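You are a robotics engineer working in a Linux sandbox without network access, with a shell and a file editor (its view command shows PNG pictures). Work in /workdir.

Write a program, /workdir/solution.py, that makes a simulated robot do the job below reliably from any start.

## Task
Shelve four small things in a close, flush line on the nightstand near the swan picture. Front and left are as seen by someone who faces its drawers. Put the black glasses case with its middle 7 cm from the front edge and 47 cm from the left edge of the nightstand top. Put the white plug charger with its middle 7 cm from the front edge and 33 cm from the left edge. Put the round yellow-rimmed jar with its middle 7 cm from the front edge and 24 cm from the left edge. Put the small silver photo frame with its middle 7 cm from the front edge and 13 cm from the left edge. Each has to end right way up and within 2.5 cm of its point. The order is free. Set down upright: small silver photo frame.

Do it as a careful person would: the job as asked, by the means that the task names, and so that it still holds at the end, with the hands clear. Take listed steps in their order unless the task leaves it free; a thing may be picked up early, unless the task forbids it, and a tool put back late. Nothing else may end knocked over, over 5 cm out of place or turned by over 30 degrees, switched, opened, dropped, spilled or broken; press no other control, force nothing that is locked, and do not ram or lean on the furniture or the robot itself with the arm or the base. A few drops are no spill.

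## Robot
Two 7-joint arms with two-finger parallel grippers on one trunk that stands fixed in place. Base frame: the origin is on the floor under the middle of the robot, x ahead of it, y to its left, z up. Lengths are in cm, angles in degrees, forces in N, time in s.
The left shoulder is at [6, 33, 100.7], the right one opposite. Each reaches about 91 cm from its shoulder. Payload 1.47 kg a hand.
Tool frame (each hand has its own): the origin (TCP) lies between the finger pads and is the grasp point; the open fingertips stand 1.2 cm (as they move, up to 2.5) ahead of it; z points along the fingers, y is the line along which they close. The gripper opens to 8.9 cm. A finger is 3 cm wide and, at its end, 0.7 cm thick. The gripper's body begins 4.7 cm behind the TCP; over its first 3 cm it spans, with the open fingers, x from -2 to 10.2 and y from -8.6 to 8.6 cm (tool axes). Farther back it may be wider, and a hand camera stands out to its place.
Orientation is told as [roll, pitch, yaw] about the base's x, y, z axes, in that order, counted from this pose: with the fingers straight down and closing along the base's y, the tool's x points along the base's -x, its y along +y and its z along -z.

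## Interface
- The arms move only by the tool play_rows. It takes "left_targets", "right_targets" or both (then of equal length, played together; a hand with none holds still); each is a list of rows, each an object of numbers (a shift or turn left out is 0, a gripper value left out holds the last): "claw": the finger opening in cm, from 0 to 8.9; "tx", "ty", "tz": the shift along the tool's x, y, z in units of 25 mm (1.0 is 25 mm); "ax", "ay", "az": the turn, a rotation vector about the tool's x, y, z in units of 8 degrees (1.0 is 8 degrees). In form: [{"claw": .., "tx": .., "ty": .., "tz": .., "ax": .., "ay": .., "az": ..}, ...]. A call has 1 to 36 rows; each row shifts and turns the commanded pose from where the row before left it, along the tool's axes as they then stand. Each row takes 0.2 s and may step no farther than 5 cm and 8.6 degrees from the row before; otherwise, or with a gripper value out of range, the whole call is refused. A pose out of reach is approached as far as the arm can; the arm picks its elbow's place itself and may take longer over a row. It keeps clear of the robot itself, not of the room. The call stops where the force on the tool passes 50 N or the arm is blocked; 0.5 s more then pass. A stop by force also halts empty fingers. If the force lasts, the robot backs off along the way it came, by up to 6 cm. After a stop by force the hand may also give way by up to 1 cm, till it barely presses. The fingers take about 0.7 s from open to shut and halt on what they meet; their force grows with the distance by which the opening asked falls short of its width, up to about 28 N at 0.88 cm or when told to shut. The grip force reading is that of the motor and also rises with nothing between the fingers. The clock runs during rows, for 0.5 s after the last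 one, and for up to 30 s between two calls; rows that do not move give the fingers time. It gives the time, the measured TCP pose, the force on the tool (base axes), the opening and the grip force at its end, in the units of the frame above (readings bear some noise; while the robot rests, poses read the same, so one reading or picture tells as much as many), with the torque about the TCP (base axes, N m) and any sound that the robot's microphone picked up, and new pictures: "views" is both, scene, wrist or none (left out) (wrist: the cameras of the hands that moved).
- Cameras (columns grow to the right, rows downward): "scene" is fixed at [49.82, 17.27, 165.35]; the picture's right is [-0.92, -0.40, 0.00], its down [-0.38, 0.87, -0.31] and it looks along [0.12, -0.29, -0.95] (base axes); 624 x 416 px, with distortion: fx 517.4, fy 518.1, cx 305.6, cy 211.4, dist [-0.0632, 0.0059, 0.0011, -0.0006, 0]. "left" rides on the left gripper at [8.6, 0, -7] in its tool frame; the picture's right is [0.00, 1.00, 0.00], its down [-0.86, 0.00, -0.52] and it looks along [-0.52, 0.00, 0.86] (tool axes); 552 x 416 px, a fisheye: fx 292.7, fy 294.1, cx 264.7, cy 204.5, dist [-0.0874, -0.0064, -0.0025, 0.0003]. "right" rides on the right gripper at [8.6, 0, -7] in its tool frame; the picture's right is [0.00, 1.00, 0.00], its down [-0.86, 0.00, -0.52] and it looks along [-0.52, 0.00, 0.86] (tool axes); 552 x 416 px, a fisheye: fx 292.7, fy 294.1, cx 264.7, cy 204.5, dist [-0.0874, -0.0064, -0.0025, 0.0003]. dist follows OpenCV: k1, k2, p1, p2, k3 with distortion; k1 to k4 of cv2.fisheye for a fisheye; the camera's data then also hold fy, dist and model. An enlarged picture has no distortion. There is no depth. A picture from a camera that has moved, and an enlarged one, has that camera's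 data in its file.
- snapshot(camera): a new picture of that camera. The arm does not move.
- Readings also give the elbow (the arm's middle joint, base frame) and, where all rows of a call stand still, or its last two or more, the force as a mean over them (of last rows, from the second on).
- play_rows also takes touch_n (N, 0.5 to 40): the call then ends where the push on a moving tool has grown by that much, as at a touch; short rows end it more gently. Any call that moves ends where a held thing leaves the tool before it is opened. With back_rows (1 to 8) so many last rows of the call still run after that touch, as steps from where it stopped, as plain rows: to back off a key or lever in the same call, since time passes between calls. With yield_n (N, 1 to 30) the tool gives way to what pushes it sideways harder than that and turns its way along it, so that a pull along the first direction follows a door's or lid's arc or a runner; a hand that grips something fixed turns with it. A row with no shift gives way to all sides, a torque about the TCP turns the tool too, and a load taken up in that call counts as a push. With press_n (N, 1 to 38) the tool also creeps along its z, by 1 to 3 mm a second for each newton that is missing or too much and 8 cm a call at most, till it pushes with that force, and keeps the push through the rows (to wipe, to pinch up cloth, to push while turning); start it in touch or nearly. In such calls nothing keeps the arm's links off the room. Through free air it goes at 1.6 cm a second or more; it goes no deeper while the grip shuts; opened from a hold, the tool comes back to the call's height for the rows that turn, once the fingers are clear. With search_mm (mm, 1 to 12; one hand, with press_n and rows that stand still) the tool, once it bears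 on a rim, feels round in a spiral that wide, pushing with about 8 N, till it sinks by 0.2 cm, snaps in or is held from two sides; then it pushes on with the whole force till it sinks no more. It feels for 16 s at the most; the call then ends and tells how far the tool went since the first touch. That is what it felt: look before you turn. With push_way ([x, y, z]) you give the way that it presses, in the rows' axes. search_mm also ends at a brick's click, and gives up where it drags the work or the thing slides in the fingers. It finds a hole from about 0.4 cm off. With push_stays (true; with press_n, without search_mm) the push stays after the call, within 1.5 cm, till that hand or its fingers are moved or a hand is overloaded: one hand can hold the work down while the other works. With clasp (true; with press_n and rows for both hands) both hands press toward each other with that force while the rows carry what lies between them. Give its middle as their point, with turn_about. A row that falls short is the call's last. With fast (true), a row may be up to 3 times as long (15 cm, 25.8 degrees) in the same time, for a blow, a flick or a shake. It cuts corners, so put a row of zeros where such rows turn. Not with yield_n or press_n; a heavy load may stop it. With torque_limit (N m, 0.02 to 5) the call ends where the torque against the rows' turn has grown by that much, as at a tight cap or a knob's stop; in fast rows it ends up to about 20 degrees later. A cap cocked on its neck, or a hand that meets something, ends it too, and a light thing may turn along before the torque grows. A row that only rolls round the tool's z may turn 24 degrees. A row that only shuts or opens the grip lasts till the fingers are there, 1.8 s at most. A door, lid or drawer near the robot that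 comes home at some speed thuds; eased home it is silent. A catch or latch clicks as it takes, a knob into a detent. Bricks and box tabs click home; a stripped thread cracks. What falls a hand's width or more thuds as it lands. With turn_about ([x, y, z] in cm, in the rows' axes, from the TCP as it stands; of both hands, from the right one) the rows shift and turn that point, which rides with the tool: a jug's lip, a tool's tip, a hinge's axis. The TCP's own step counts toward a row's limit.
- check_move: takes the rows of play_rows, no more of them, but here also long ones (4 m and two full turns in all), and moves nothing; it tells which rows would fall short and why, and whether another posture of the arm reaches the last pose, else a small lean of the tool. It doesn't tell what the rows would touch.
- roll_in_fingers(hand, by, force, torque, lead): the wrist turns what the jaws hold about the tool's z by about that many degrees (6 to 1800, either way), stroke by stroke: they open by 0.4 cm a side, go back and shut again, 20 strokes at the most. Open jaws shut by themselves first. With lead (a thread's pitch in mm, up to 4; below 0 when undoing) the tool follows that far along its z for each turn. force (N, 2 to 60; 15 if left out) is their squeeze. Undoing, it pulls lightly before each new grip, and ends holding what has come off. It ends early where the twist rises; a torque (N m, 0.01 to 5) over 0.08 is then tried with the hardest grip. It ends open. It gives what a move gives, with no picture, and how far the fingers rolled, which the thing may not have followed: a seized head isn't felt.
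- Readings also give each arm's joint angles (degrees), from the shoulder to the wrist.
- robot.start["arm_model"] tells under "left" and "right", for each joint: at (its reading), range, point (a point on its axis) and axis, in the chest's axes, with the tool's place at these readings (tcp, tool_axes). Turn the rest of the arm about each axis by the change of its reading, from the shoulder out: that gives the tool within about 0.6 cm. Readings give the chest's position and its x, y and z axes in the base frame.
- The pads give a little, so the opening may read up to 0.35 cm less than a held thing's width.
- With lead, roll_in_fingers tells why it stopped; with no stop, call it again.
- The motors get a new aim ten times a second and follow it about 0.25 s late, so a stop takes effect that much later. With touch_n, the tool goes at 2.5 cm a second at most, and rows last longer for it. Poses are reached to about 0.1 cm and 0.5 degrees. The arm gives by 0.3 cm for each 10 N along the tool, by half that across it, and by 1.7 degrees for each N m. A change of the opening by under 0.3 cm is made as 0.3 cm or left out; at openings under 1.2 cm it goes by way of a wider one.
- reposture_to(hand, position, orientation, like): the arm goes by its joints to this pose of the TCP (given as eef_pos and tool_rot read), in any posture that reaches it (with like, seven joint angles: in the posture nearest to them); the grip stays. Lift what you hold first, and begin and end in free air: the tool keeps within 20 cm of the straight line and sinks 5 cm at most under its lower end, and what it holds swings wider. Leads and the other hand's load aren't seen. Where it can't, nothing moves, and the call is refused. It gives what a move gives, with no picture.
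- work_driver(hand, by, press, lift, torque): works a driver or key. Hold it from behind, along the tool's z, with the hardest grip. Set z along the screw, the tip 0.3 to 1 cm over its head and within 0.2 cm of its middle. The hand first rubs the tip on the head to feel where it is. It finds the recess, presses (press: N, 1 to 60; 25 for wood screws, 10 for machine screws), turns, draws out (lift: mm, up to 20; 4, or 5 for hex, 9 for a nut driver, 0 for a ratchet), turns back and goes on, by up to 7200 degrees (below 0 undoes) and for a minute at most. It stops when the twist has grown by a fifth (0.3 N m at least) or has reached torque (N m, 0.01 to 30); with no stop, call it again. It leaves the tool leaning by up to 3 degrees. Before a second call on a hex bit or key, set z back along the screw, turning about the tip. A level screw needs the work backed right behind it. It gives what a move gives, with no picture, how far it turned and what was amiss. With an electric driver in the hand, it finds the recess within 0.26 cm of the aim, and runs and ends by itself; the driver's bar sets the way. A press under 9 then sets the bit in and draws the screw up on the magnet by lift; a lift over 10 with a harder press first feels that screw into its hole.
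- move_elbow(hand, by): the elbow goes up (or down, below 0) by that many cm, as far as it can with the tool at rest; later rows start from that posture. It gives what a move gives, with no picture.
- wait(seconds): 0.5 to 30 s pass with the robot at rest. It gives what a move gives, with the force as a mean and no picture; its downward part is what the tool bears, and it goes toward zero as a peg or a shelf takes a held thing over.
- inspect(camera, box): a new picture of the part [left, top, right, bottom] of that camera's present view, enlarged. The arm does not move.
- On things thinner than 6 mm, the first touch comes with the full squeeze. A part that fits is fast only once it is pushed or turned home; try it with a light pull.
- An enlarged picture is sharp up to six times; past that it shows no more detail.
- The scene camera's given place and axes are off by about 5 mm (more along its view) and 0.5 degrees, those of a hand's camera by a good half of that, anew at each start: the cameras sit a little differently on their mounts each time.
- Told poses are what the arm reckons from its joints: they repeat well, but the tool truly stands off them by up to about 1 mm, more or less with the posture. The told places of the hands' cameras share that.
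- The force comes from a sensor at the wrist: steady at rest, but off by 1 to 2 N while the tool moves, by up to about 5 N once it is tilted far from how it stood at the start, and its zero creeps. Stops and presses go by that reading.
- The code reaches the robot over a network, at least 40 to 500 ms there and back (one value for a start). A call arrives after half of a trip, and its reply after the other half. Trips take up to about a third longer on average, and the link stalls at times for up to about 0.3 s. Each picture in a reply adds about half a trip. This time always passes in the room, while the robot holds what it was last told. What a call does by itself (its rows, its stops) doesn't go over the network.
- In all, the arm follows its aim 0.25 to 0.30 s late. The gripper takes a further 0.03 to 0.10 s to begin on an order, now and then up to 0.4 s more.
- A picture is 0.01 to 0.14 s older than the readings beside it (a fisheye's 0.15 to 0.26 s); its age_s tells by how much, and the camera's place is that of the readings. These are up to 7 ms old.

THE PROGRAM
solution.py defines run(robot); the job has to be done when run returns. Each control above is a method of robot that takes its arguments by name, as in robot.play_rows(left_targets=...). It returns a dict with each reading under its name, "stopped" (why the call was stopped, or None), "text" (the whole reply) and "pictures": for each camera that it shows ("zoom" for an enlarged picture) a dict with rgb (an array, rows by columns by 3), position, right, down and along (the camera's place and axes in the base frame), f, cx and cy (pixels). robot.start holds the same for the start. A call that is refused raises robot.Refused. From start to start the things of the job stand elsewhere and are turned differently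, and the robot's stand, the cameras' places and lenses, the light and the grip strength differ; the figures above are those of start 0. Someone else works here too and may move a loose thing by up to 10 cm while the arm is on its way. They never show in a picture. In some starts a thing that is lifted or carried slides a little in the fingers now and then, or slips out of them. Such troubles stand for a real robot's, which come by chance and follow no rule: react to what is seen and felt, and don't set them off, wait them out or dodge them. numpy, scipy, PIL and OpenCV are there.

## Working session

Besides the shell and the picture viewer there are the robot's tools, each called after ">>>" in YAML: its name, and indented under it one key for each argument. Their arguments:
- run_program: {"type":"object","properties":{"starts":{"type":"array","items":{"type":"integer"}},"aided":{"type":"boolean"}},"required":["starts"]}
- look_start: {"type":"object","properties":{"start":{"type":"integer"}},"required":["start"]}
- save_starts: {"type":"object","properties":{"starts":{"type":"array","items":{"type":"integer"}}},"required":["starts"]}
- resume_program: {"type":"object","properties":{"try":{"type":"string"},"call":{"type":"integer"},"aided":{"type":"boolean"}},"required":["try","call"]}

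Start 0 reads:
time: 0.0
left_eef_pos: [44.21, 13.64, 105.22]
left_tool_rot: [0.0, 0.0, -0.1]
left_force: [0.0, 0.0, 0.0]
left_torque: [0.0, 0.0, 0.0]
left_grip_width: 8.87
left_grip_force: 0.2
left_joint angles: [48.7, -10.7, -19.9, 113.6, -3.7, 76.4, -150.0]
left_elbow: [6.99, 34.6, 130.41]
right_eef_pos: [42.77, -17.6, 100.66]
right_tool_rot: [0.0, 0.0, 0.0]
right_force: [0.0, 0.0, 0.0]
right_torque: [0.0, 0.0, 0.0]
right_grip_width: 8.87
right_grip_force: 0.0
right_joint angles: [82.2, -25.6, -50.9, 125.1, -20.5, 72.7, -139.5]
right_elbow: [8.72, -43.11, 128.59]
chest position: [0.02, 0.02, 100.68]
chest axes: [[1.0, -0.0002, 0.0], [0.0002, 1.0, 0.0], [0.0, 0.0, 1.0]]
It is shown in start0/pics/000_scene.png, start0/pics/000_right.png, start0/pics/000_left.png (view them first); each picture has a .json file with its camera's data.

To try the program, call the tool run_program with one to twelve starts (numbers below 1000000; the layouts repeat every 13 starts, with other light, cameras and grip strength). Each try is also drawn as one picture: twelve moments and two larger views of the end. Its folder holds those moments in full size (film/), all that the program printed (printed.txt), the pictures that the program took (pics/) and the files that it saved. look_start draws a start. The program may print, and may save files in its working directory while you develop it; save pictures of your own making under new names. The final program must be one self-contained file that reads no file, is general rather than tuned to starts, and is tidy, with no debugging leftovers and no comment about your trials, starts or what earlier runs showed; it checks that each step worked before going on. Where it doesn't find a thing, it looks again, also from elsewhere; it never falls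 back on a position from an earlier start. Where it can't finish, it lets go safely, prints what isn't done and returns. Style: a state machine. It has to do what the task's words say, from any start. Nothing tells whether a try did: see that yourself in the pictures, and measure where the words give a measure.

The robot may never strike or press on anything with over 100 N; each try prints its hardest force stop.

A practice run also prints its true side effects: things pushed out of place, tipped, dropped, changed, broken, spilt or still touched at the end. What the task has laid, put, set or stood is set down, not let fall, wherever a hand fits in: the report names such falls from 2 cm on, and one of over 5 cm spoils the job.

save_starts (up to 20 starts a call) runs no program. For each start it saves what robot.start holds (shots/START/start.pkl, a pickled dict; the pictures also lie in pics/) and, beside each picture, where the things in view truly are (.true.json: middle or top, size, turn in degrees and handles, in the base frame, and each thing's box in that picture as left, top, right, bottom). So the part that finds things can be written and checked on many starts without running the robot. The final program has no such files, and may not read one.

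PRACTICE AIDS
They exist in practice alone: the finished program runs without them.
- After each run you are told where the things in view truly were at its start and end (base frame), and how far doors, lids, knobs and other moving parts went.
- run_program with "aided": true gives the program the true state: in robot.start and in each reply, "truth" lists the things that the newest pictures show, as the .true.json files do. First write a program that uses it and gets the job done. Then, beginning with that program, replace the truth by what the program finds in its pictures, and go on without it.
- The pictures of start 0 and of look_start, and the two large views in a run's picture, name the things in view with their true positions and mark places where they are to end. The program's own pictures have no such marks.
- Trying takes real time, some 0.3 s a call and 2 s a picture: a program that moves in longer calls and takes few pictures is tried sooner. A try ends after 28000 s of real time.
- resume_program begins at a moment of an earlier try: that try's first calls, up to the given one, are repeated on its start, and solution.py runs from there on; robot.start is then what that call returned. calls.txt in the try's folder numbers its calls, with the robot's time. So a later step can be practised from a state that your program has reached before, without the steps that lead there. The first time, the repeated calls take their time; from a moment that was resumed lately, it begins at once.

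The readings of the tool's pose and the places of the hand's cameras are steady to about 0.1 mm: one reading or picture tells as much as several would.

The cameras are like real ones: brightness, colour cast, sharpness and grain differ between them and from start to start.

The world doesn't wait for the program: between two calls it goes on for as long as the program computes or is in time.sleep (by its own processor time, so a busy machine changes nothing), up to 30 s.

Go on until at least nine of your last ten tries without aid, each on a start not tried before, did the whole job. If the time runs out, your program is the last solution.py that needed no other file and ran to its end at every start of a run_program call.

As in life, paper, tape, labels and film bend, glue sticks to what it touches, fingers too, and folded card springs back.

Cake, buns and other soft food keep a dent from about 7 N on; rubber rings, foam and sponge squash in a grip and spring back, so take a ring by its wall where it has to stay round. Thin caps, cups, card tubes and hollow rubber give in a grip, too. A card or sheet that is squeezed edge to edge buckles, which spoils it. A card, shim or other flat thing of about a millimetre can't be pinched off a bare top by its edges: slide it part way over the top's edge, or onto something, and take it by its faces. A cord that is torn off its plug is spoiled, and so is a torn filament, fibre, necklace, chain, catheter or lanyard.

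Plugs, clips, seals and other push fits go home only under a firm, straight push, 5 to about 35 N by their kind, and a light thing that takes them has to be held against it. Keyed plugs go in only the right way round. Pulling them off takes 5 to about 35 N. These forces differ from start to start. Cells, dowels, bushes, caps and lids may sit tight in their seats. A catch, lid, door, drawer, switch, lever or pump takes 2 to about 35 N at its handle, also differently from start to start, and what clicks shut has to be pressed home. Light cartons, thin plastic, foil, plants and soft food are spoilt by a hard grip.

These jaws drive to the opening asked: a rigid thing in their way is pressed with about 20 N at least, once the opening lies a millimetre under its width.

```bash
cd /workdir; ls -laR . | head -50; for f in start0/pics/*.json; do echo $f; cat $f; echo; done; nproc; free -g; python3 -c "import cv2, scipy, numpy, sys; print(cv2.__version__, scipy.__version__, numpy.__version__, sys.version)"; pip list 2>/dev/null
```

```text
.:
total 16
drwxr-xr-x  4 agent agent 4096 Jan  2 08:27 .
drwxr-xr-x 22 root  root  4096 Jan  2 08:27 ..
drwxr-xr-x  2 agent agent 4096 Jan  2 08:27 pics
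drwxr-xr-x  3 agent agent 4096 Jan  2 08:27 start0

./pics:
total 8
drwxr-xr-x 2 agent agent 4096 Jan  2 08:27 .
drwxr-xr-x 4 agent agent 4096 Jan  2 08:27 ..

./start0:
total 12
drwxr-xr-x 3 agent agent 4096 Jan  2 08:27 .
drwxr-xr-x 4 agent agent 4096 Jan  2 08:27 ..
drwxr-xr-x 2 agent agent 4096 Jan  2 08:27 pics

./start0/pics:
total 940
drwxr-xr-x 2 agent agent   4096 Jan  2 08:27 .
drwxr-xr-x 3 agent agent   4096 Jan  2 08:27 ..
-rw-r--r-- 1 agent agent    272 Jan  1  1970 000_left.json
-rw-r--r-- 1 agent agent 320824 Jan  1  1970 000_left.png
-rw-r--r-- 1 agent agent    269 Jan  1  1970 000_right.json
-rw-r--r-- 1 agent agent 262279 Jan  1  1970 000_right.png
-rw-r--r-- 1 agent agent    272 Jan  1  1970 000_scene.json
-rw-r--r-- 1 agent agent 349714 Jan  1  1970 000_scene.png
start0/pics/000_left.json
{"position": [35.65, 13.6, 112.12], "right": [0.0005, 1.0, -0.0001], "down": [0.8555, -0.0005, 0.5179], "along": [0.5179, -0.0003, -0.8555], "f": 292.7, "cx": 264.7, "cy": 204.5, "fy": 294.1, "dist": [-0.0874, -0.0064, -0.0025, 0.0003], "model": "fisheye", "age_s": 0.181}
start0/pics/000_right.json
{"position": [34.25, -17.49, 107.63], "right": [0.0, 1.0, 0.0009], "down": [0.8559, -0.0006, 0.5171], "along": [0.5171, 0.0008, -0.8559], "f": 292.7, "cx": 264.7, "cy": 204.5, "fy": 294.1, "dist": [-0.0874, -0.0064, -0.0025, 0.0003], "model": "fisheye", "age_s": 0.204}
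start0/pics/000_scene.json
{"position": [49.82, 17.27, 165.35], "right": [-0.9186, -0.3952, 0.0], "down": [-0.3756, 0.873, -0.311], "along": [0.1229, -0.2857, -0.9504], "f": 517.4, "cx": 305.6, "cy": 211.4, "fy": 518.1, "dist": [-0.0632, 0.0059, 0.0011, -0.0006, 0], "model": "radial", "age_s": 0.1}
2
               total        used        free      shared  buff/cache   available
Mem:               3           0           3           0           0           3
Swap:              0           0           0
4.12.0 1.16.1 2.3.5 3.13.15 (main, Aug  5 2026, 12:25:43) [GCC 15.3.0]
```

View /workdir/start0/pics/000_scene.png

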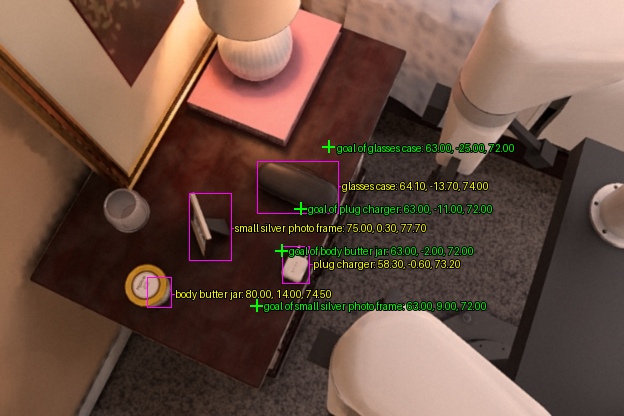

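View /workdir/start0/pics/000_right.png

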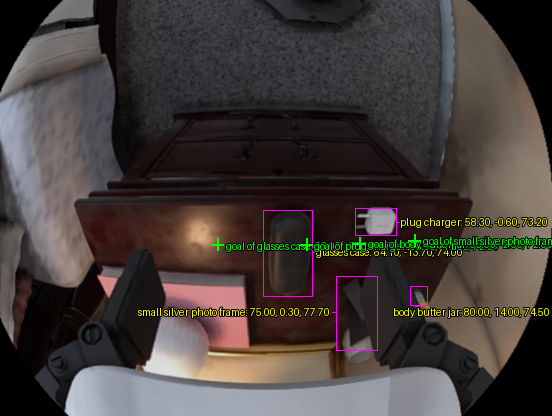

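View /workdir/start0/pics/000_left.png

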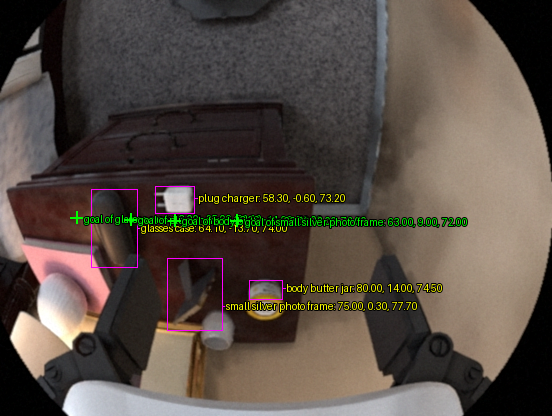

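>>> save_starts:
  starts: [0,1,2,3,4,5,6,7,8,9,10,11,12,13,14,15,16,17,18,19]

```text
shots/0: start.pkl, pics/000_scene.true.json, pics/000_right.true.json, pics/000_left.true.json
shots/1: start.pkl, pics/000_scene.true.json, pics/000_right.true.json, pics/000_left.true.json
shots/2: start.pkl, pics/000_scene.true.json, pics/000_right.true.json, pics/000_left.true.json
shots/3: start.pkl, pics/000_scene.true.json, pics/000_right.true.json, pics/000_left.true.json
shots/4: start.pkl, pics/000_scene.true.json, pics/000_right.true.json, pics/000_left.true.json
shots/5: start.pkl, pics/000_scene.true.json, pics/000_right.true.json, pics/000_left.true.json
shots/6: start.pkl, pics/000_scene.true.json, pics/000_right.true.json, pics/000_left.true.json
shots/7: start.pkl, pics/000_scene.true.json, pics/000_right.true.json, pics/000_left.true.json
shots/8: start.pkl, pics/000_scene.true.json, pics/000_right.true.json, pics/000_left.true.json
shots/9: start.pkl, pics/000_scene.true.json, pics/000_right.true.json, pics/000_left.true.json
shots/10: start.pkl, pics/000_scene.true.json, pics/000_right.true.json, pics/000_left.true.json
shots/11: start.pkl, pics/000_scene.true.json, pics/000_right.true.json, pics/000_left.true.json
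shots/12: start.pkl, pics/000_scene.true.json, pics/000_right.true.json, pics/000_left.true.json
shots/13: start.pkl, pics/000_scene.true.json, pics/000_right.true.json, pics/000_left.true.json
shots/14: start.pkl, pics/000_scene.true.json, pics/000_right.true.json, pics/000_left.true.json
shots/15: start.pkl, pics/000_scene.true.json, pics/000_right.true.json, pics/000_left.true.json
shots/16: start.pkl, pics/000_scene.true.json, pics/000_right.true.json, pics/000_left.true.json
shots/17: start.pkl, pics/000_scene.true.json, pics/000_right.true.json, pics/000_left.true.json
shots/18: start.pkl, pics/000_scene.true.json, pics/000_right.true.json, pics/000_left.true.json
shots/19: start.pkl, pics/000_scene.true.json, pics/000_right.true.json, pics/000_left.true.json
```

```bash
cd /workdir; ls -R shots/0; cat shots/0/pics/000_scene.true.json; echo; cat shots/0/pics/000_left.true.json; python3 -c "
import pickle
s=pickle.load(open('shots/0/start.pkl','rb'))
for k,v in s.items():
    if k=='pictures':
        for c,p in v.items(): print(c,{a:(b if a!='rgb' else b.shape) for a,b in p.items()})
    else: print(k,v)
"
```

```text
shots/0:
pics
start.pkl

shots/0/pics:
000_left.json
000_left.png
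000_left.true.json
000_right.json
000_right.png
000_right.true.json
000_scene.json
000_scene.png
000_scene.true.json
{"time_s": 0.0, "things": [{"name": "glasses case", "centre": [64.1, -13.7, 74.0], "size": [15.9, 6.4, 4.0], "yaw": 0.0, "tilt": 1, "foot_top_z": [71.9, 76.1], "box": [257, 161, 338, 213]}, {"name": "left nightstand top", "top": [65.0, -15.0, 72.0], "size": [66.0, 15.0], "yaw": -90.0}, {"name": "plug charger", "centre": [58.3, -0.6, 73.2], "size": [6.2, 3.6, 2.4], "yaw": -90.0, "tilt": 0, "foot_top_z": [72.0, 74.4], "box": [282, 246, 309, 283]}, {"name": "body butter jar", "centre": [80.0, 14.0, 74.5], "size": [6.4, 6.4, 4.9], "yaw": -90.0, "tilt": 0, "foot_top_z": [72.0, 76.9], "box": [147, 277, 171, 307]}, {"name": "small silver photo frame", "centre": [75.0, 0.3, 77.7], "size": [8.5, 6.0, 11.4], "yaw": 137.0, "tilt": 0, "foot_top_z": [72.0, 83.4], "box": [189, 193, 231, 260]}]}
{"time_s": 0.0, "things": [{"name": "glasses case", "centre": [64.1, -13.7, 74.0], "size": [15.9, 6.4, 4.0], "yaw": 0.0, "tilt": 1, "foot_top_z": [71.9, 76.1], "box": [91, 189, 137, 267]}, {"name": "left nightstand top", "top": [65.0, -15.0, 72.0], "size": [66.0, 15.0], "yaw": -90.0}, {"name": "plug charger", "centre": [58.3, -0.6, 73.2], "size": [6.2, 3.6, 2.4], "yaw": -90.0, "tilt": 0, "foot_top_z": [72.0, 74.4], "box": [155, 186, 194, 213]}, {"name": "body butter jar", "centre": [80.0, 14.0, 74.5], "size": [6.4, 6.4, 4.9], "yaw": -90.0, "tilt": 0, "foot_top_z": [72.0, 76.9], "box": [249, 280, 282, 299]}, {"name": "small silver photo frame", "centre": [75.0, 0.3, 77.7], "size": [8.5, 6.0, 11.4], "yaw": 137.0, "tilt": 0, "foot_top_z": [72.0, 83.4], "box": [167, 258, 222, 330]}]}stopped None
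text time: 0.0
left_eef_pos: [44.21, 13.64, 105.22]
left_tool_rot: [0.0, 0.0, -0.1]
left_force: [0.0, 0.0, 0.0]
left_torque: [0.0, 0.0, 0.0]
left_grip_width: 8.87
left_grip_force: 0.2
left_joint angles: [48.7, -10.7, -19.9, 113.6, -3.7, 76.4, -150.0]
left_elbow: [6.99, 34.6, 130.41]
right_eef_pos: [42.77, -17.6, 100.66]
right_tool_rot: [0.0, 0.0, 0.0]
right_force: [0.0, 0.0, 0.0]
right_torque: [0.0, 0.0, 0.0]
right_grip_width: 8.87
right_grip_force: 0.0
right_joint angles: [82.2, -25.6, -50.9, 125.1, -20.5, 72.7, -139.5]
right_elbow: [8.72, -43.11, 128.59]
chest position: [0.02, 0.02, 100.68]
chest axes: [[1.0, -0.0002, 0.0], [0.0002, 1.0, 0.0], [0.0, 0.0, 1.0]]
time 0.0
left_eef_pos [44.21, 13.64, 105.22]
left_tool_rot [0.0, 0.0, -0.1]
left_force [0.0, 0.0, 0.0]
left_torque [0.0, 0.0, 0.0]
left_grip_width 8.87
left_grip_force 0.2
left_joint angles [48.7, -10.7, -19.9, 113.6, -3.7, 76.4, -150.0]
left_elbow [6.99, 34.6, 130.41]
right_eef_pos [42.77, -17.6, 100.66]
right_tool_rot [0.0, 0.0, 0.0]
right_force [0.0, 0.0, 0.0]
right_torque [0.0, 0.0, 0.0]
right_grip_width 8.87
right_grip_force 0.0
right_joint angles [82.2, -25.6, -50.9, 125.1, -20.5, 72.7, -139.5]
right_elbow [8.72, -43.11, 128.59]
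chest position [0.02, 0.02, 100.68]
chest axes [[1.0, -0.0002, 0.0], [0.0002, 1.0, 0.0], [0.0, 0.0, 1.0]]
scene {'position': array([ 49.82,  17.27, 165.35]), 'right': array([-0.9186, -0.3952,  0.    ]), 'down': array([-0.3756,  0.873 , -0.311 ]), 'along': array([ 0.1229, -0.2857, -0.9504]), 'f': 517.4, 'cx': 305.6, 'cy': 211.4, 'fy': 518.1, 'dist': array([-0.0632,  0.0059,  0.0011, -0.0006,  0.    ]), 'model': 'radial', 'age_s': 0.1, 'rgb': (416, 624, 3)}
right {'position': array([ 34.25, -17.49, 107.63]), 'right': array([0.e+00, 1.e+00, 9.e-04]), 'down': array([ 8.559e-01, -6.000e-04,  5.171e-01]), 'along': array([ 5.171e-01,  8.000e-04, -8.559e-01]), 'f': 292.7, 'cx': 264.7, 'cy': 204.5, 'fy': 294.1, 'dist': array([-0.0874, -0.0064, -0.0025,  0.0003]), 'model': 'fisheye', 'age_s': 0.204, 'rgb': (416, 552, 3)}
left {'position': array([ 35.65,  13.6 , 112.12]), 'right': array([ 5.e-04,  1.e+00, -1.e-04]), 'down': array([ 8.555e-01, -5.000e-04,  5.179e-01]), 'along': array([ 5.179e-01, -3.000e-04, -8.555e-01]), 'f': 292.7, 'cx': 264.7, 'cy': 204.5, 'fy': 294.1, 'dist': array([-0.0874, -0.0064, -0.0025,  0.0003]), 'model': 'fisheye', 'age_s': 0.181, 'rgb': (416, 552, 3)}
arm_model {'left': {'at': [48.7, -10.65, -19.89, 113.64, -3.7, 76.42, -150.05], 'range': [[-175.0, 175.0], [-116.0, 118.0], [-175.0, 175.0], [-3.0, 181.0], [-175.0, 175.0], [-95.0, 178.0], [-175.0, 175.0]], 'point': [[6.0, 33.0, 0.0], [6.0, 33.0, 0.0], [2.42, 37.07, 28.79], [6.97, 34.6, 29.71], [37.63, 17.48, 29.18], [37.63, 17.48, 29.18], [44.21, 13.68, 19.48]], 'axis': [[0.0, 0.0, -1.0], [0.7513, 0.66, 0.0], [0.122, -0.1389, -0.9828], [0.4858, 0.8718, -0.0629], [-0.8418, 0.486, 0.2348], [0.4999, 0.8661, -0.0001], [0.0001, 0.0001, 1.0]], 'slides': [False, False, False, False, False, False, False], 'tcp':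 [44.2, 13.68, 4.5], 'tool_axes': [[-1.0, 0.0007, 0.0001], [0.0007, 1.0, -0.0001], [-0.0001, -0.0001, -1.0]]}, 'right': {'at': [82.19, -25.55, -50.94, 125.13, -20.47, 72.74, -139.52], 'range': [[-175.0, 175.0], [-116.0, 118.0], [-175.0, 175.0], [-3.0, 181.0], [-175.0, 175.0], [-95.0, 178.0], [-175.0, 175.0]], 'point': [[6.0, -33.0, 0.0], [6.0, -33.0, 0.0], [4.28, -45.52, 26.43], [8.73, -43.12, 27.86], [37.0, -22.54, 24.63], [37.0, -22.54, 24.63], [42.77, -17.6, 14.92]], 'axis': [[0.0, 0.0, 1.0], [-0.9907, 0.1358, 0.0], [-0.0586, -0.4274, 0.9022], [-0.5291, 0.7796, 0.335], [0.7261, 0.6203, -0.2968], [-0.6493, 0.7605, 0.0011], [-0.0008, 0.0007, -1.0]], 'slides': [False, False, False, False, False, False, False], 'tcp': [42.76, -17.59, -0.06], 'tool_axes': [[-1.0, -0.0001, 0.0008], [-0.0001, 1.0, 0.0007], [-0.0008, 0.0007, -1.0]]}}
```

```bash
cd /workdir; mkdir -p dev; cat > dev/mont.py <<'E'
import pickle,cv2,numpy as np,sys
def mont(ims,cols,name):
    h=max(i.shape[0] for i in ims);w=max(i.shape[1] for i in ims)
    rows=(len(ims)+cols-1)//cols
    M=np.zeros((rows*h,cols*w,3),np.uint8)
    for k,i in enumerate(ims):
        M[k//cols*h:k//cols*h+i.shape[0],k%cols*w:k%cols*w+i.shape[1]]=i
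    cv2.imwrite(name,M[:,:,::-1])
if __name__=='__main__':
    for name,rg in (('a',range(0,6)),('b',range(6,12)),('c',range(12,18))):
        ims=[]
        for n in rg:
            s=pickle.load(open(f'shots/{n}/start.pkl','rb'))
            im=s['pictures']['scene']['rgb'].copy()
            cv2.putText(im,str(n),(5,25),0,0.8,(0,255,0),2)
            ims.append(im)
        mont(ims,3,f'dev/m_{name}.png')
E
python3 dev/mont.py
```

```text
(no output)
```

View /workdir/dev/m_a.png

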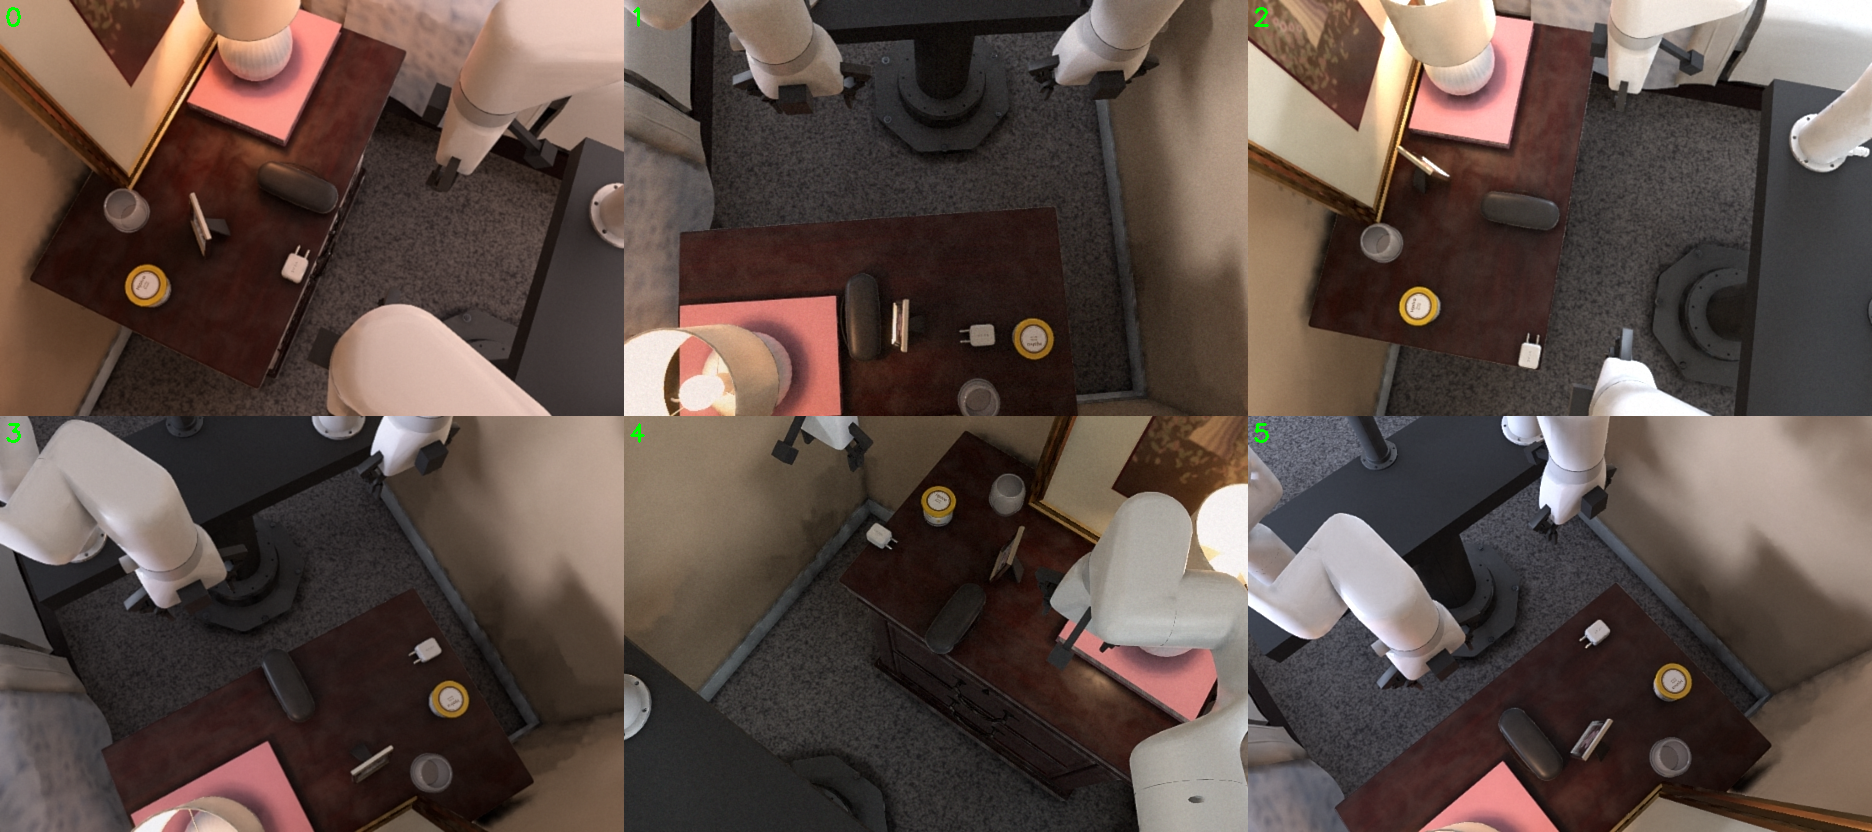

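View /workdir/dev/m_b.png

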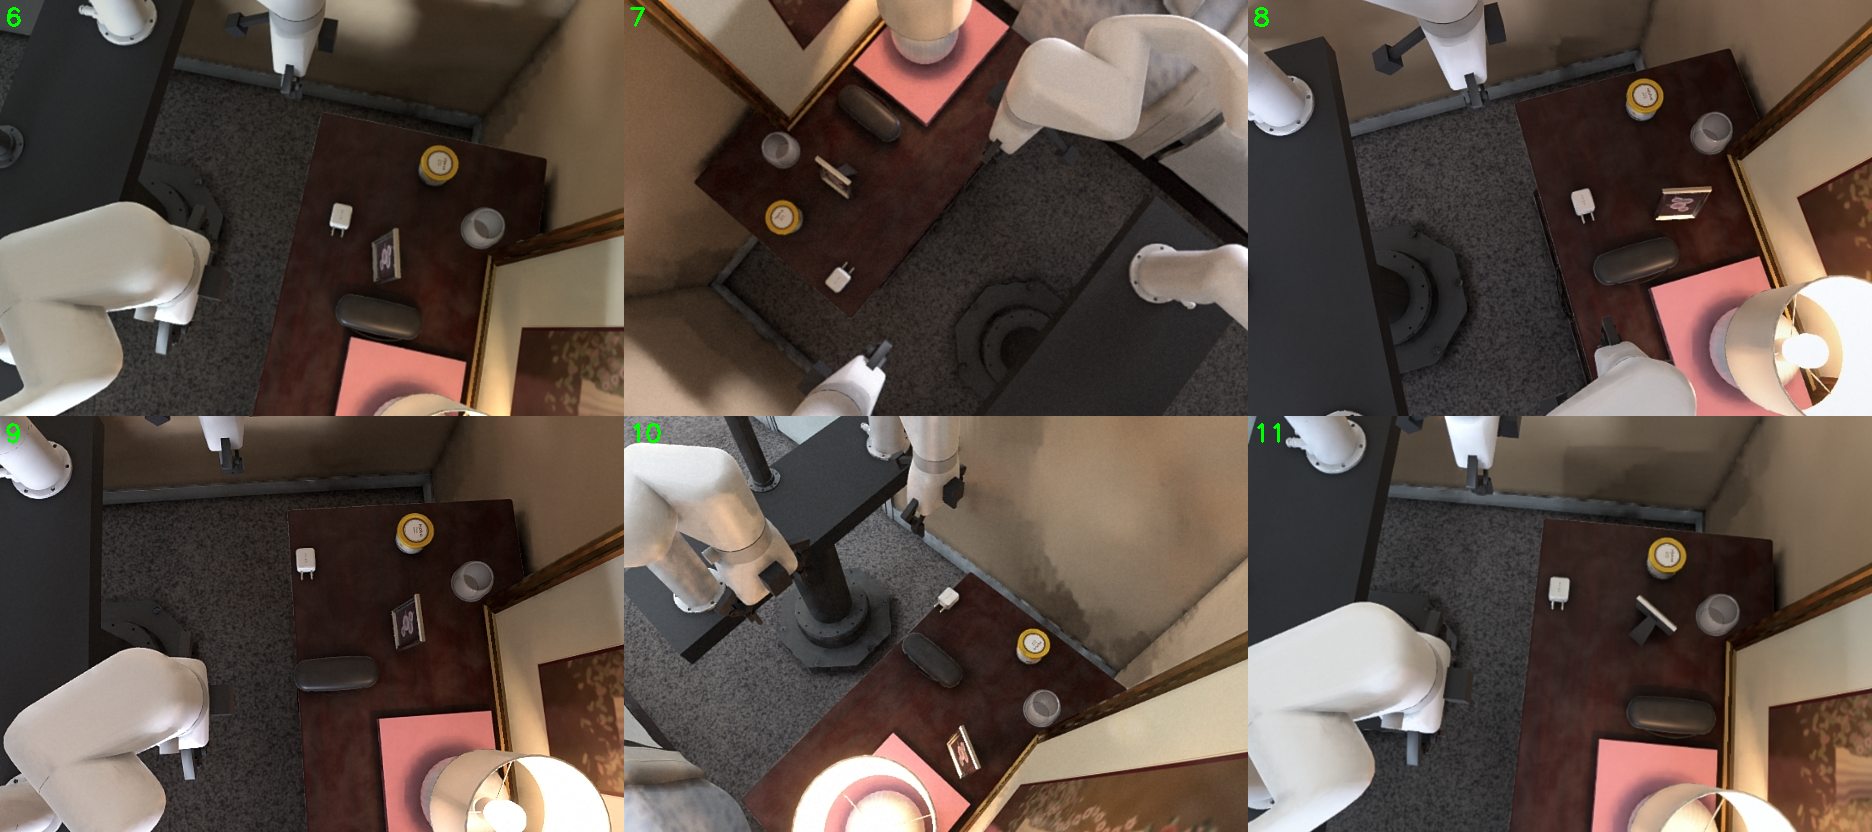

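View /workdir/dev/m_c.png

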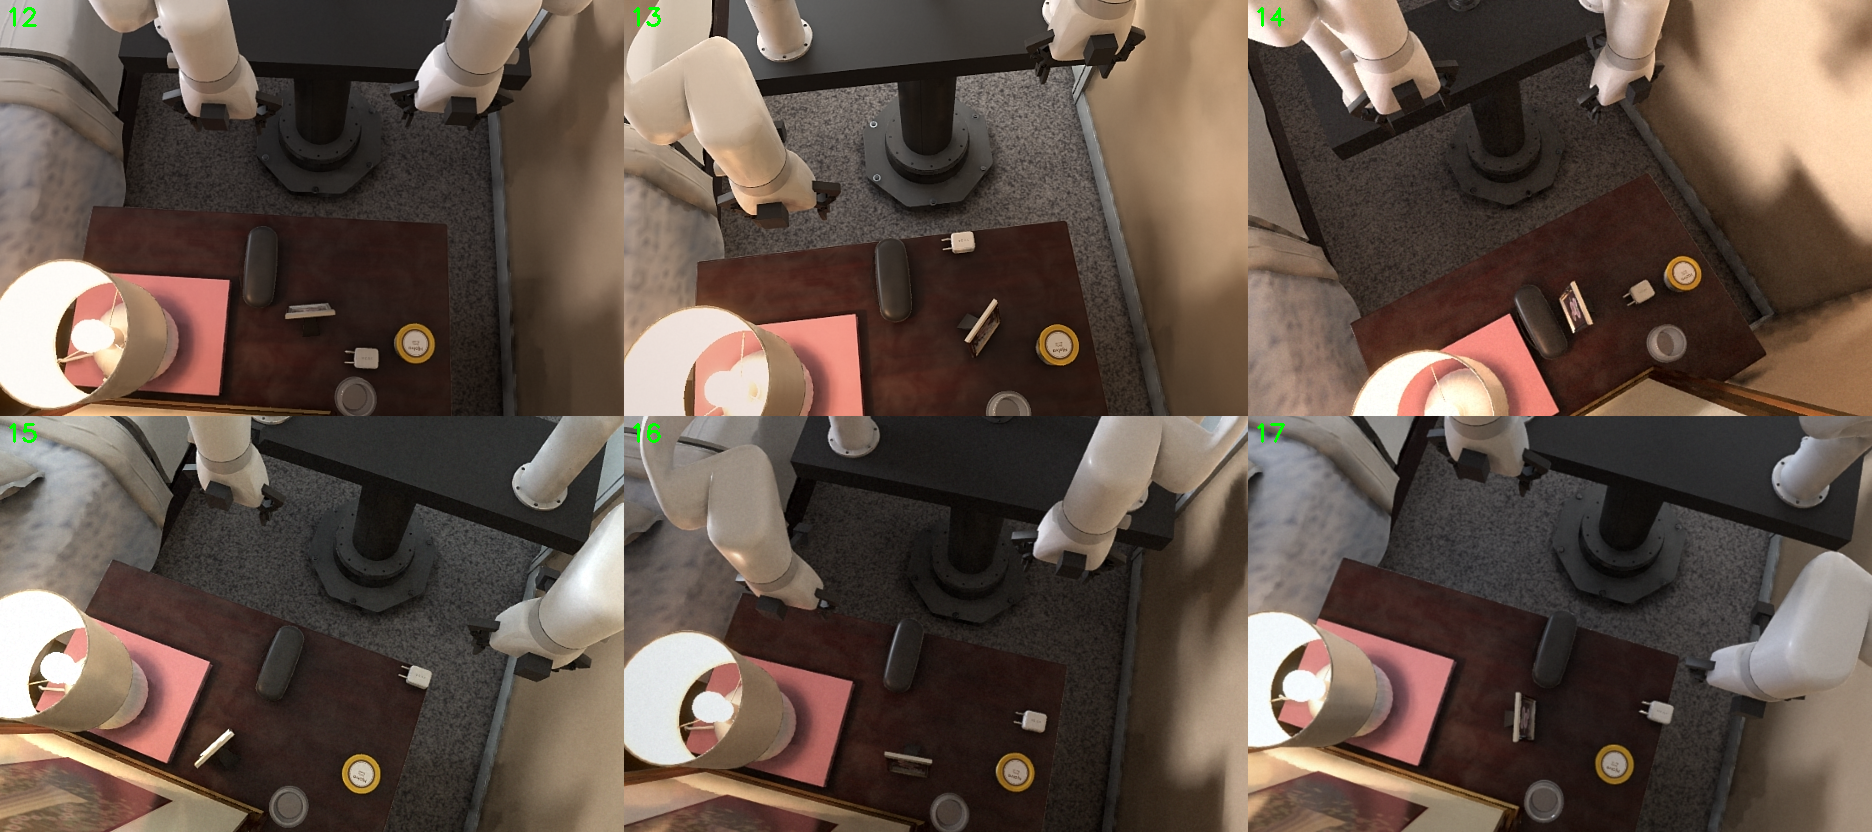

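```bash
cd /workdir; python3 -c "
import pickle,json
for n in range(20):
    s=pickle.load(open(f'shots/{n}/start.pkl','rb'))
    print(n,s['left_eef_pos'],s['left_tool_rot'],s['right_eef_pos'],s['right_tool_rot'],s['chest position'],s['pictures']['scene']['position'],s['pictures']['scene']['along'],s['pictures']['scene']['f'],s['pictures']['left']['f'])
    T={}
    for c in ('scene','left','right'):
        for t in json.load(open(f'shots/{n}/pics/000_{c}.true.json'))['things']: T.setdefault(t['name'],t)
    for k,t in T.items(): print('    ',k,t.get('centre',t.get('top')),t['size'],t['yaw'],t.get('tilt'))
"
```

```text
0 [44.21, 13.64, 105.22] [0.0, 0.0, -0.1] [42.77, -17.6, 100.66] [0.0, 0.0, 0.0] [0.02, 0.02, 100.68] [ 49.82  17.27 165.35] [ 0.1229 -0.2857 -0.9504] 517.4 292.7
     glasses case [64.1, -13.7, 74.0] [15.9, 6.4, 4.0] 0.0 1
     left nightstand top [65.0, -15.0, 72.0] [66.0, 15.0] -90.0 None
     plug charger [58.3, -0.6, 73.2] [6.2, 3.6, 2.4] -90.0 0
     body butter jar [80.0, 14.0, 74.5] [6.4, 6.4, 4.9] -90.0 0
     small silver photo frame [75.0, 0.3, 77.7] [8.5, 6.0, 11.4] 137.0 0
1 [44.02, 14.21, 102.77] [-0.1, -0.1, -0.3] [44.2, -22.84, 104.67] [0.0, 0.0, 0.0] [0.03, -0.0, 100.7] [ 73.43  -9.37 172.03] [-0.1821  0.0117 -0.9832] 524.6 292.7
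     glasses case [74.2, -21.3, 74.0] [15.9, 6.4, 4.0] 0.0 1
     left nightstand top [65.0, -20.0, 72.0] [66.0, 15.0] -90.0 None
     plug charger [78.9, -0.7, 73.2] [6.2, 3.6, 2.4] -90.0 0
     body butter jar [80.0, 9.0, 74.5] [6.4, 6.4, 4.9] -90.0 0
     small silver photo frame [75.9, -13.1, 77.7] [8.5, 6.0, 11.4] -6.0 0
     lid [80.0, 9.0, 76.8] [7.2, 7.2, 1.0] -90.0 0
2 [45.9, 20.62, 104.34] [0.0, 0.0, 0.0] [50.42, -26.53, 98.6] [0.1, 0.0, 0.0] [0.01, -0.01, 100.69] [ 54.57  13.27 170.17] [ 0.0379 -0.2172 -0.9754] 500.0 292.7
     glasses case [65.1, -7.9, 74.0] [15.9, 6.4, 4.0] 0.0 1
     left nightstand top [65.0, -15.0, 72.0] [66.0, 15.0] -90.0 None
     plug charger [58.0, 18.4, 73.2] [6.2, 3.6, 2.4] -90.0 0
     body butter jar [80.0, 14.0, 74.5] [6.4, 6.4, 4.9] -90.0 0
     small silver photo frame [85.4, -11.8, 77.7] [8.5, 6.0, 11.4] -27.0 0
     left bedside lamp [82.5, -35.5, 92.4] [17.5, 17.5, 34.8] -90.0 0
     pink album [80.5, -35.5, 73.5] [29.0, 21.0, 3.0] -90.0 0Traceback (most recent call last):
  File "<string>", line 9, in <module>
    for k,t in T.items(): print('    ',k,t.get('centre',t.get('top')),t['size'],t['yaw'],t.get('tilt'))
                                                                      ~^^^^^^^^
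KeyError: 'size'
```

```bash
cd /workdir; python3 -c "
import pickle,json
for n in range(20):
    s=pickle.load(open(f'shots/{n}/start.pkl','rb'))
    print(n,s['left_eef_pos'],s['right_eef_pos'],s['chest position'],s['pictures']['scene']['position'],s['pictures']['scene']['f'],s['pictures']['left']['f'])
    T={}
    for c in ('scene','left','right'):
        for t in json.load(open(f'shots/{n}/pics/000_{c}.true.json'))['things']: T.setdefault(t['name'],t)
    for k,t in T.items():
        if n<13 or 'top' in k: print('    ',k,t.get('centre',t.get('top')),t.get('size'),t.get('yaw'),t.get('tilt'), t if 'size' not in t else '')
"
```

```text
0 [44.21, 13.64, 105.22] [42.77, -17.6, 100.66] [0.02, 0.02, 100.68] [ 49.82  17.27 165.35] 517.4 292.7
     glasses case [64.1, -13.7, 74.0] [15.9, 6.4, 4.0] 0.0 1 
     left nightstand top [65.0, -15.0, 72.0] [66.0, 15.0] -90.0 None 
     plug charger [58.3, -0.6, 73.2] [6.2, 3.6, 2.4] -90.0 0 
     body butter jar [80.0, 14.0, 74.5] [6.4, 6.4, 4.9] -90.0 0 
     small silver photo frame [75.0, 0.3, 77.7] [8.5, 6.0, 11.4] 137.0 0 
1 [44.02, 14.21, 102.77] [44.2, -22.84, 104.67] [0.03, -0.0, 100.7] [ 73.43  -9.37 172.03] 524.6 292.7
     glasses case [74.2, -21.3, 74.0] [15.9, 6.4, 4.0] 0.0 1 
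     left nightstand top [65.0, -20.0, 72.0] [66.0, 15.0] -90.0 None 
     plug charger [78.9, -0.7, 73.2] [6.2, 3.6, 2.4] -90.0 0 
     body butter jar [80.0, 9.0, 74.5] [6.4, 6.4, 4.9] -90.0 0 
     small silver photo frame [75.9, -13.1, 77.7] [8.5, 6.0, 11.4] -6.0 0 
     lid [80.0, 9.0, 76.8] [7.2, 7.2, 1.0] -90.0 0 
2 [45.9, 20.62, 104.34] [50.42, -26.53, 98.6] [0.01, -0.01, 100.69] [ 54.57  13.27 170.17] 500.0 292.7
     glasses case [65.1, -7.9, 74.0] [15.9, 6.4, 4.0] 0.0 1 
     left nightstand top [65.0, -15.0, 72.0] [66.0, 15.0] -90.0 None 
     plug charger [58.0, 18.4, 73.2] [6.2, 3.6, 2.4] -90.0 0 
     body butter jar [80.0, 14.0, 74.5] [6.4, 6.4, 4.9] -90.0 0 
     small silver photo frame [85.4, -11.8, 77.7] [8.5, 6.0, 11.4] -27.0 0 
     left bedside lamp [82.5, -35.5, 92.4] [17.5, 17.5, 34.8] -90.0 0 
     pink album [80.5, -35.5, 73.5] [29.0, 21.0, 3.0] -90.0 0 
     left felt-lined drawer [73.3, -15.0, 64.1] None None None {'name': 'left felt-lined drawer', 'centre': [73.3, -15.0, 64.1], 'handles': [[57.0, -15.0, 66.5]], 'moves': 'slides', 'axis': [-1.0, 0.0, 0.0], 'now': 0.0, 'shut_open': [0.0, 27.0]}
     lid [80.0, 14.0, 76.8] [7.2, 7.2, 1.0] -90.0 0 
3 [40.52, 22.34, 103.94] [44.04, -14.17, 104.77] [-0.0, 0.0, 100.7] [ 72.27 -12.46 171.1 ] 478.5 292.7
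     glasses case [57.0, -7.4, 74.0] [15.9, 6.4, 4.0] 0.0 1 
     left nightstand top [60.0, -10.0, 72.0] [66.0, 15.0] -90.0 None 
     plug charger [64.3, 20.6, 73.2] [6.2, 3.6, 2.4] -90.0 0 
     body butter jar [75.0, 19.0, 74.5] [6.4, 6.4, 4.9] -90.0 0 
     small silver photo frame [77.1, -1.0, 77.7] [8.5, 6.0, 11.4] 93.0 0 
     left bedside lamp [77.5, -30.5, 92.4] [17.5, 17.5, 34.8] -90.0 0 
     lid [75.0, 19.0, 76.8] [7.2, 7.2, 1.0] -90.0 0 
4 [61.71, 21.66, 98.32] [57.81, -26.89, 99.34] [-0.01, 0.01, 100.71] [ 23.77 -24.18 170.19] 530.2 292.7
     glasses case [56.9, -7.8, 74.0] [15.9, 6.4, 4.0] 0.0 1 
     left nightstand top [60.0, -20.0, 72.0] [66.0, 15.0] -90.0 None 
     plug charger [63.0, 14.6, 73.2] [6.2, 3.6, 2.4] -90.0 0 
     body butter jar [75.0, 9.0, 74.5] [6.4, 6.4, 4.9] -90.0 0 
     small silver photo frame [72.1, -10.5, 77.7] [8.5, 6.0, 11.4] -166.0 0 
     lid [75.0, 9.0, 76.8] [7.2, 7.2, 1.0] -90.0 0 
     left bedside lamp [77.5, -40.5, 92.4] [17.5, 17.5, 34.8] -90.0 0 
     pink album [75.5, -40.5, 73.5] [29.0, 21.0, 3.0] -90.0 0 
     left felt-lined drawer [68.3, -20.0, 64.1] None None None {'name': 'left felt-lined drawer', 'centre': [68.3, -20.0, 64.1], 'handles': [[52.0, -20.0, 66.5]], 'moves': 'slides', 'axis': [-1.0, 0.0, 0.0], 'now': 0.0, 'shut_open': [0.0, 27.0], 'box': [223, 173, 509, 368]}
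     small glass pot [85.0, -1.5, 75.7] [7.2, 7.0, 7.5] -90.0 0 
     left tall rose print [93.8, -28.5, 120.6] [48.0, 2.4, 97.5] -90.0 6 
     left pull-out tray [72.8, -20.0, 58.3] None None None {'name': 'left pull-out tray', 'centre': [72.8, -20.0, 58.3], 'handles': [[51.9, -20.0, 58.3]], 'moves': 'slides', 'axis': [-1.0, 0.0, 0.0], 'now': 0.0, 'shut_open': [0.0, 26.0], 'box': [357, 272, 366, 280]}
5 [44.36, 12.98, 98.91] [49.66, -18.25, 97.76] [-0.01, -0.01, 100.71] [ 75.83 -17.8  170.06] 487.8 292.7
     glasses case [65.8, -14.9, 74.0] [15.9, 6.4, 4.0] 0.0 1 
     left nightstand top [60.0, -15.0, 72.0] [66.0, 15.0] -90.0 None 
     plug charger [57.1, 9.4, 73.2] [6.2, 3.6, 2.4] -90.0 0 
     body butter jar [75.0, 14.0, 74.5] [6.4, 6.4, 4.9] -90.0 0 
     small silver photo frame [74.0, -5.7, 77.7] [8.5, 6.0, 11.4] -76.0 0 
     left bedside lamp [77.5, -35.5, 92.4] [17.5, 17.5, 34.8] -90.0 0 
     lid [75.0, 14.0, 76.8] [7.2, 7.2, 1.0] -90.0 0 
     left felt-lined drawer [68.3, -15.0, 64.1] None None None {'name': 'left felt-lined drawer', 'centre': [68.3, -15.0, 64.1], 'handles': [[52.0, -15.0, 66.5]], 'moves': 'slides', 'axis': [-1.0, 0.0, 0.0], 'now': 0.0, 'shut_open': [0.0, 27.0]}
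     pink album [75.5, -35.5, 73.5] [29.0, 21.0, 3.0] -90.0 0 
6 [46.85, 18.38, 95.63] [41.97, -19.54, 105.38] [0.03, -0.01, 100.69] [ 57.93 -22.81 172.31] 530.2 292.7
     glasses case [69.3, -16.4, 74.0] [15.9, 6.4, 4.0] 0.0 1 
     left nightstand top [60.0, -15.0, 72.0] [66.0, 15.0] -90.0 None 
     plug charger [58.8, -0.2, 73.2] [6.2, 3.6, 2.4] -90.0 0 
     body butter jar [75.0, 14.0, 74.5] [6.4, 6.4, 4.9] -90.0 0 
     small silver photo frame [69.4, -5.8, 77.7] [8.5, 6.0, 11.4] -77.0 0 
     lid [75.0, 14.0, 76.8] [7.2, 7.2, 1.0] -90.0 0 
     left bedside lamp [77.5, -35.5, 92.4] [17.5, 17.5, 34.8] -90.0 0 
7 [43.42, 16.02, 104.31] [49.39, -29.83, 95.49] [0.01, 0.0, 100.71] [ 47.32  -4.93 172.51] 458.5 292.7
     glasses case [76.2, -20.1, 74.0] [15.9, 6.4, 4.0] 0.0 1 
     left nightstand top [60.0, -20.0, 72.0] [66.0, 15.0] -90.0 None 
     plug charger [58.0, 11.0, 73.2] [6.2, 3.6, 2.4] -90.0 0 
     body butter jar [75.0, 9.0, 74.5] [6.4, 6.4, 4.9] -90.0 0 
     small silver photo frame [71.6, -5.4, 77.7] [8.5, 6.0, 11.4] -178.0 0 
     left bedside lamp [77.5, -40.5, 92.4] [17.5, 17.5, 34.8] -90.0 0 
     pink album [75.5, -40.5, 73.5] [29.0, 21.0, 3.0] -90.0 0 
     left felt-lined drawer [68.3, -20.0, 64.1] None None None {'name': 'left felt-lined drawer', 'centre': [68.3, -20.0, 64.1], 'handles': [[52.0, -20.0, 66.5]], 'moves': 'slides', 'axis': [-1.0, 0.0, 0.0], 'now': 0.0, 'shut_open': [0.0, 27.0]}
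     lid [75.0, 9.0, 76.8] [7.2, 7.2, 1.0] -90.0 0 
8 [44.49, 12.63, 104.0] [53.08, -32.54, 94.65] [-0.01, 0.01, 100.72] [ 45.64 -24.96 171.12] 530.2 292.7
     glasses case [64.1, -15.6, 74.0] [15.9, 6.4, 4.0] 0.0 1 
     left nightstand top [60.0, -15.0, 72.0] [66.0, 15.0] -90.0 None 
     plug charger [58.0, -3.0, 73.2] [6.2, 3.6, 2.4] -90.0 0 
     body butter jar [75.0, 14.0, 74.5] [6.4, 6.4, 4.9] -90.0 0 
     small silver photo frame [74.6, -7.0, 77.7] [8.5, 6.0, 11.4] -13.0 0 
     left bedside lamp [77.5, -35.5, 92.4] [17.5, 17.5, 34.8] -90.0 0 
     pink album [75.5, -35.5, 73.5] [29.0, 21.0, 3.0] -90.0 0 
     left felt-lined drawer [68.3, -15.0, 64.1] None None None {'name': 'left felt-lined drawer', 'centre': [68.3, -15.0, 64.1], 'handles': [[52.0, -15.0, 66.5]], 'moves': 'slides', 'axis': [-1.0, 0.0, 0.0], 'now': 0.0, 'shut_open': [0.0, 27.0]}
     lid [75.0, 14.0, 76.8] [7.2, 7.2, 1.0] -90.0 0 
     left pull-out tray [72.8, -15.0, 58.3] None None None {'name': 'left pull-out tray', 'centre': [72.8, -15.0, 58.3], 'handles': [[51.9, -15.0, 58.3]], 'moves': 'slides', 'axis': [-1.0, 0.0, 0.0], 'now': 0.0, 'shut_open': [0.0, 26.0]}
9 [47.85, 21.67, 100.25] [42.6, -18.05, 103.87] [-0.01, -0.01, 100.69] [ 56.18 -22.18 173.6 ] 530.2 292.7
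     glasses case [62.8, -12.2, 74.0] [15.9, 6.4, 4.0] 0.0 1 
     left nightstand top [65.0, -15.0, 72.0] [66.0, 15.0] -90.0 None 
     plug charger [58.6, 9.6, 73.2] [6.2, 3.6, 2.4] -90.0 0 
     body butter jar [80.0, 14.0, 74.5] [6.4, 6.4, 4.9] -90.0 0 
     small silver photo frame [77.6, -4.3, 77.7] [8.5, 6.0, 11.4] -89.0 0 
     lid [80.0, 14.0, 76.8] [7.2, 7.2, 1.0] -90.0 0 
10 [45.56, 8.09, 97.42] [42.0, -26.04, 105.53] [0.02, -0.0, 100.71] [ 83.17 -36.   167.15] 448.9 292.7
     glasses case [59.9, -8.2, 74.0] [15.9, 6.4, 4.0] 0.0 1 
     left nightstand top [60.0, -20.0, 72.0] [66.0, 15.0] -90.0 None 
     plug charger [52.1, 5.5, 73.2] [6.2, 3.6, 2.4] -90.0 0 
     body butter jar [75.0, 9.0, 74.5] [6.4, 6.4, 4.9] -90.0 0 
     small silver photo frame [79.3, -19.0, 77.7] [8.5, 6.0, 11.4] -27.0 0 
     lid [75.0, 9.0, 76.8] [7.2, 7.2, 1.0] -90.0 0 
     left bedside lamp [77.5, -40.5, 92.4] [17.5, 17.5, 34.8] -90.0 0 
11 [43.43, 16.13, 102.13] [42.33, -18.74, 105.39] [0.01, -0.01, 100.72] [ 57.11 -25.29 171.13] 530.2 292.7
     glasses case [77.6, -15.5, 74.0] [15.9, 6.4, 4.0] 0.0 1 
     left nightstand top [60.0, -15.0, 72.0] [66.0, 15.0] -90.0 None 
     plug charger [55.2, 5.5, 73.2] [6.2, 3.6, 2.4] -90.0 0 
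     body butter jar [75.0, 14.0, 74.5] [6.4, 6.4, 4.9] -90.0 0 
     small silver photo frame [72.4, 0.5, 77.7] [8.5, 6.0, 11.4] 142.0 0 
     lid [75.0, 14.0, 76.8] [7.2, 7.2, 1.0] -90.0 0 
     left bedside lamp [77.5, -35.5, 92.4] [17.5, 17.5, 34.8] -90.0 0 
12 [42.81, 17.66, 102.27] [43.94, -14.55, 99.44] [0.02, -0.01, 100.7] [ 78.65  -0.39 168.47] 498.8 292.7
     glasses case [61.9, -10.4, 74.0] [15.9, 6.4, 4.0] 0.0 1 
     left nightstand top [60.0, -10.0, 72.0] [66.0, 15.0] -90.0 None 
     plug charger [78.0, 9.6, 73.2] [6.2, 3.6, 2.4] -90.0 0 
     body butter jar [75.0, 19.0, 74.5] [6.4, 6.4, 4.9] -90.0 0 
     small silver photo frame [71.5, -0.3, 77.7] [8.5, 6.0, 11.4] -82.0 0 
     left bedside lamp [77.5, -30.5, 92.4] [17.5, 17.5, 34.8] -90.0 0 
     lid [75.0, 19.0, 76.8] [7.2, 7.2, 1.0] -90.0 0 
     left felt-lined drawer [68.3, -10.0, 64.1] None None None {'name': 'left felt-lined drawer', 'centre': [68.3, -10.0, 64.1], 'handles': [[52.0, -10.0, 66.5]], 'moves': 'slides', 'axis': [-1.0, 0.0, 0.0], 'now': 0.0, 'shut_open': [0.0, 27.0]}
     pink album [75.5, -30.5, 73.5] [29.0, 21.0, 3.0] -90.0 0 
13 [42.75, 17.64, 104.46] [57.59, -27.23, 96.08] [-0.02, -0.01, 100.71] [ 87.96  -9.11 169.18] 520.9 292.7
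     left nightstand top [65.0, -15.0, 72.0] [66.0, 15.0] -90.0 None 
14 [48.25, 9.15, 95.47] [39.25, -24.55, 105.49] [0.0, -0.0, 100.7] [ 84.89 -24.06 168.87] 457.5 292.7
     left nightstand top [65.0, -20.0, 72.0] [66.0, 15.0] -90.0 None 
15 [57.27, 27.03, 100.81] [46.88, -21.21, 97.59] [0.0, 0.01, 100.7] [ 84.03   4.63 171.96] 495.0 292.7
     left nightstand top [65.0, -15.0, 72.0] [66.0, 15.0] -90.0 None 
16 [43.35, 16.25, 99.73] [57.41, -24.48, 94.57] [0.01, 0.02, 100.7] [ 79.36   3.46 168.36] 470.1 292.7
     left nightstand top [60.0, -10.0, 72.0] [66.0, 15.0] -90.0 None 
17 [58.59, 19.83, 97.15] [40.38, -22.48, 105.5] [-0.01, -0.0, 100.69] [ 74.41  -3.94 172.55] 507.6 292.7
     left nightstand top [60.0, -20.0, 72.0] [66.0, 15.0] -90.0 None 
18 [43.81, 15.07, 102.76] [42.79, -17.62, 103.45] [0.0, 0.02, 100.69] [ 49.97 -16.67 172.38] 530.2 292.7
     left nightstand top [60.0, -15.0, 72.0] [66.0, 15.0] -90.0 None 
19 [43.68, 15.16, 102.28] [44.85, -23.59, 101.14] [0.01, -0.01, 100.71] [ 80.12 -30.99 167.3 ] 473.9 292.7
     left nightstand top [60.0, -15.0, 72.0] [66.0, 15.0] -90.0 None 
```

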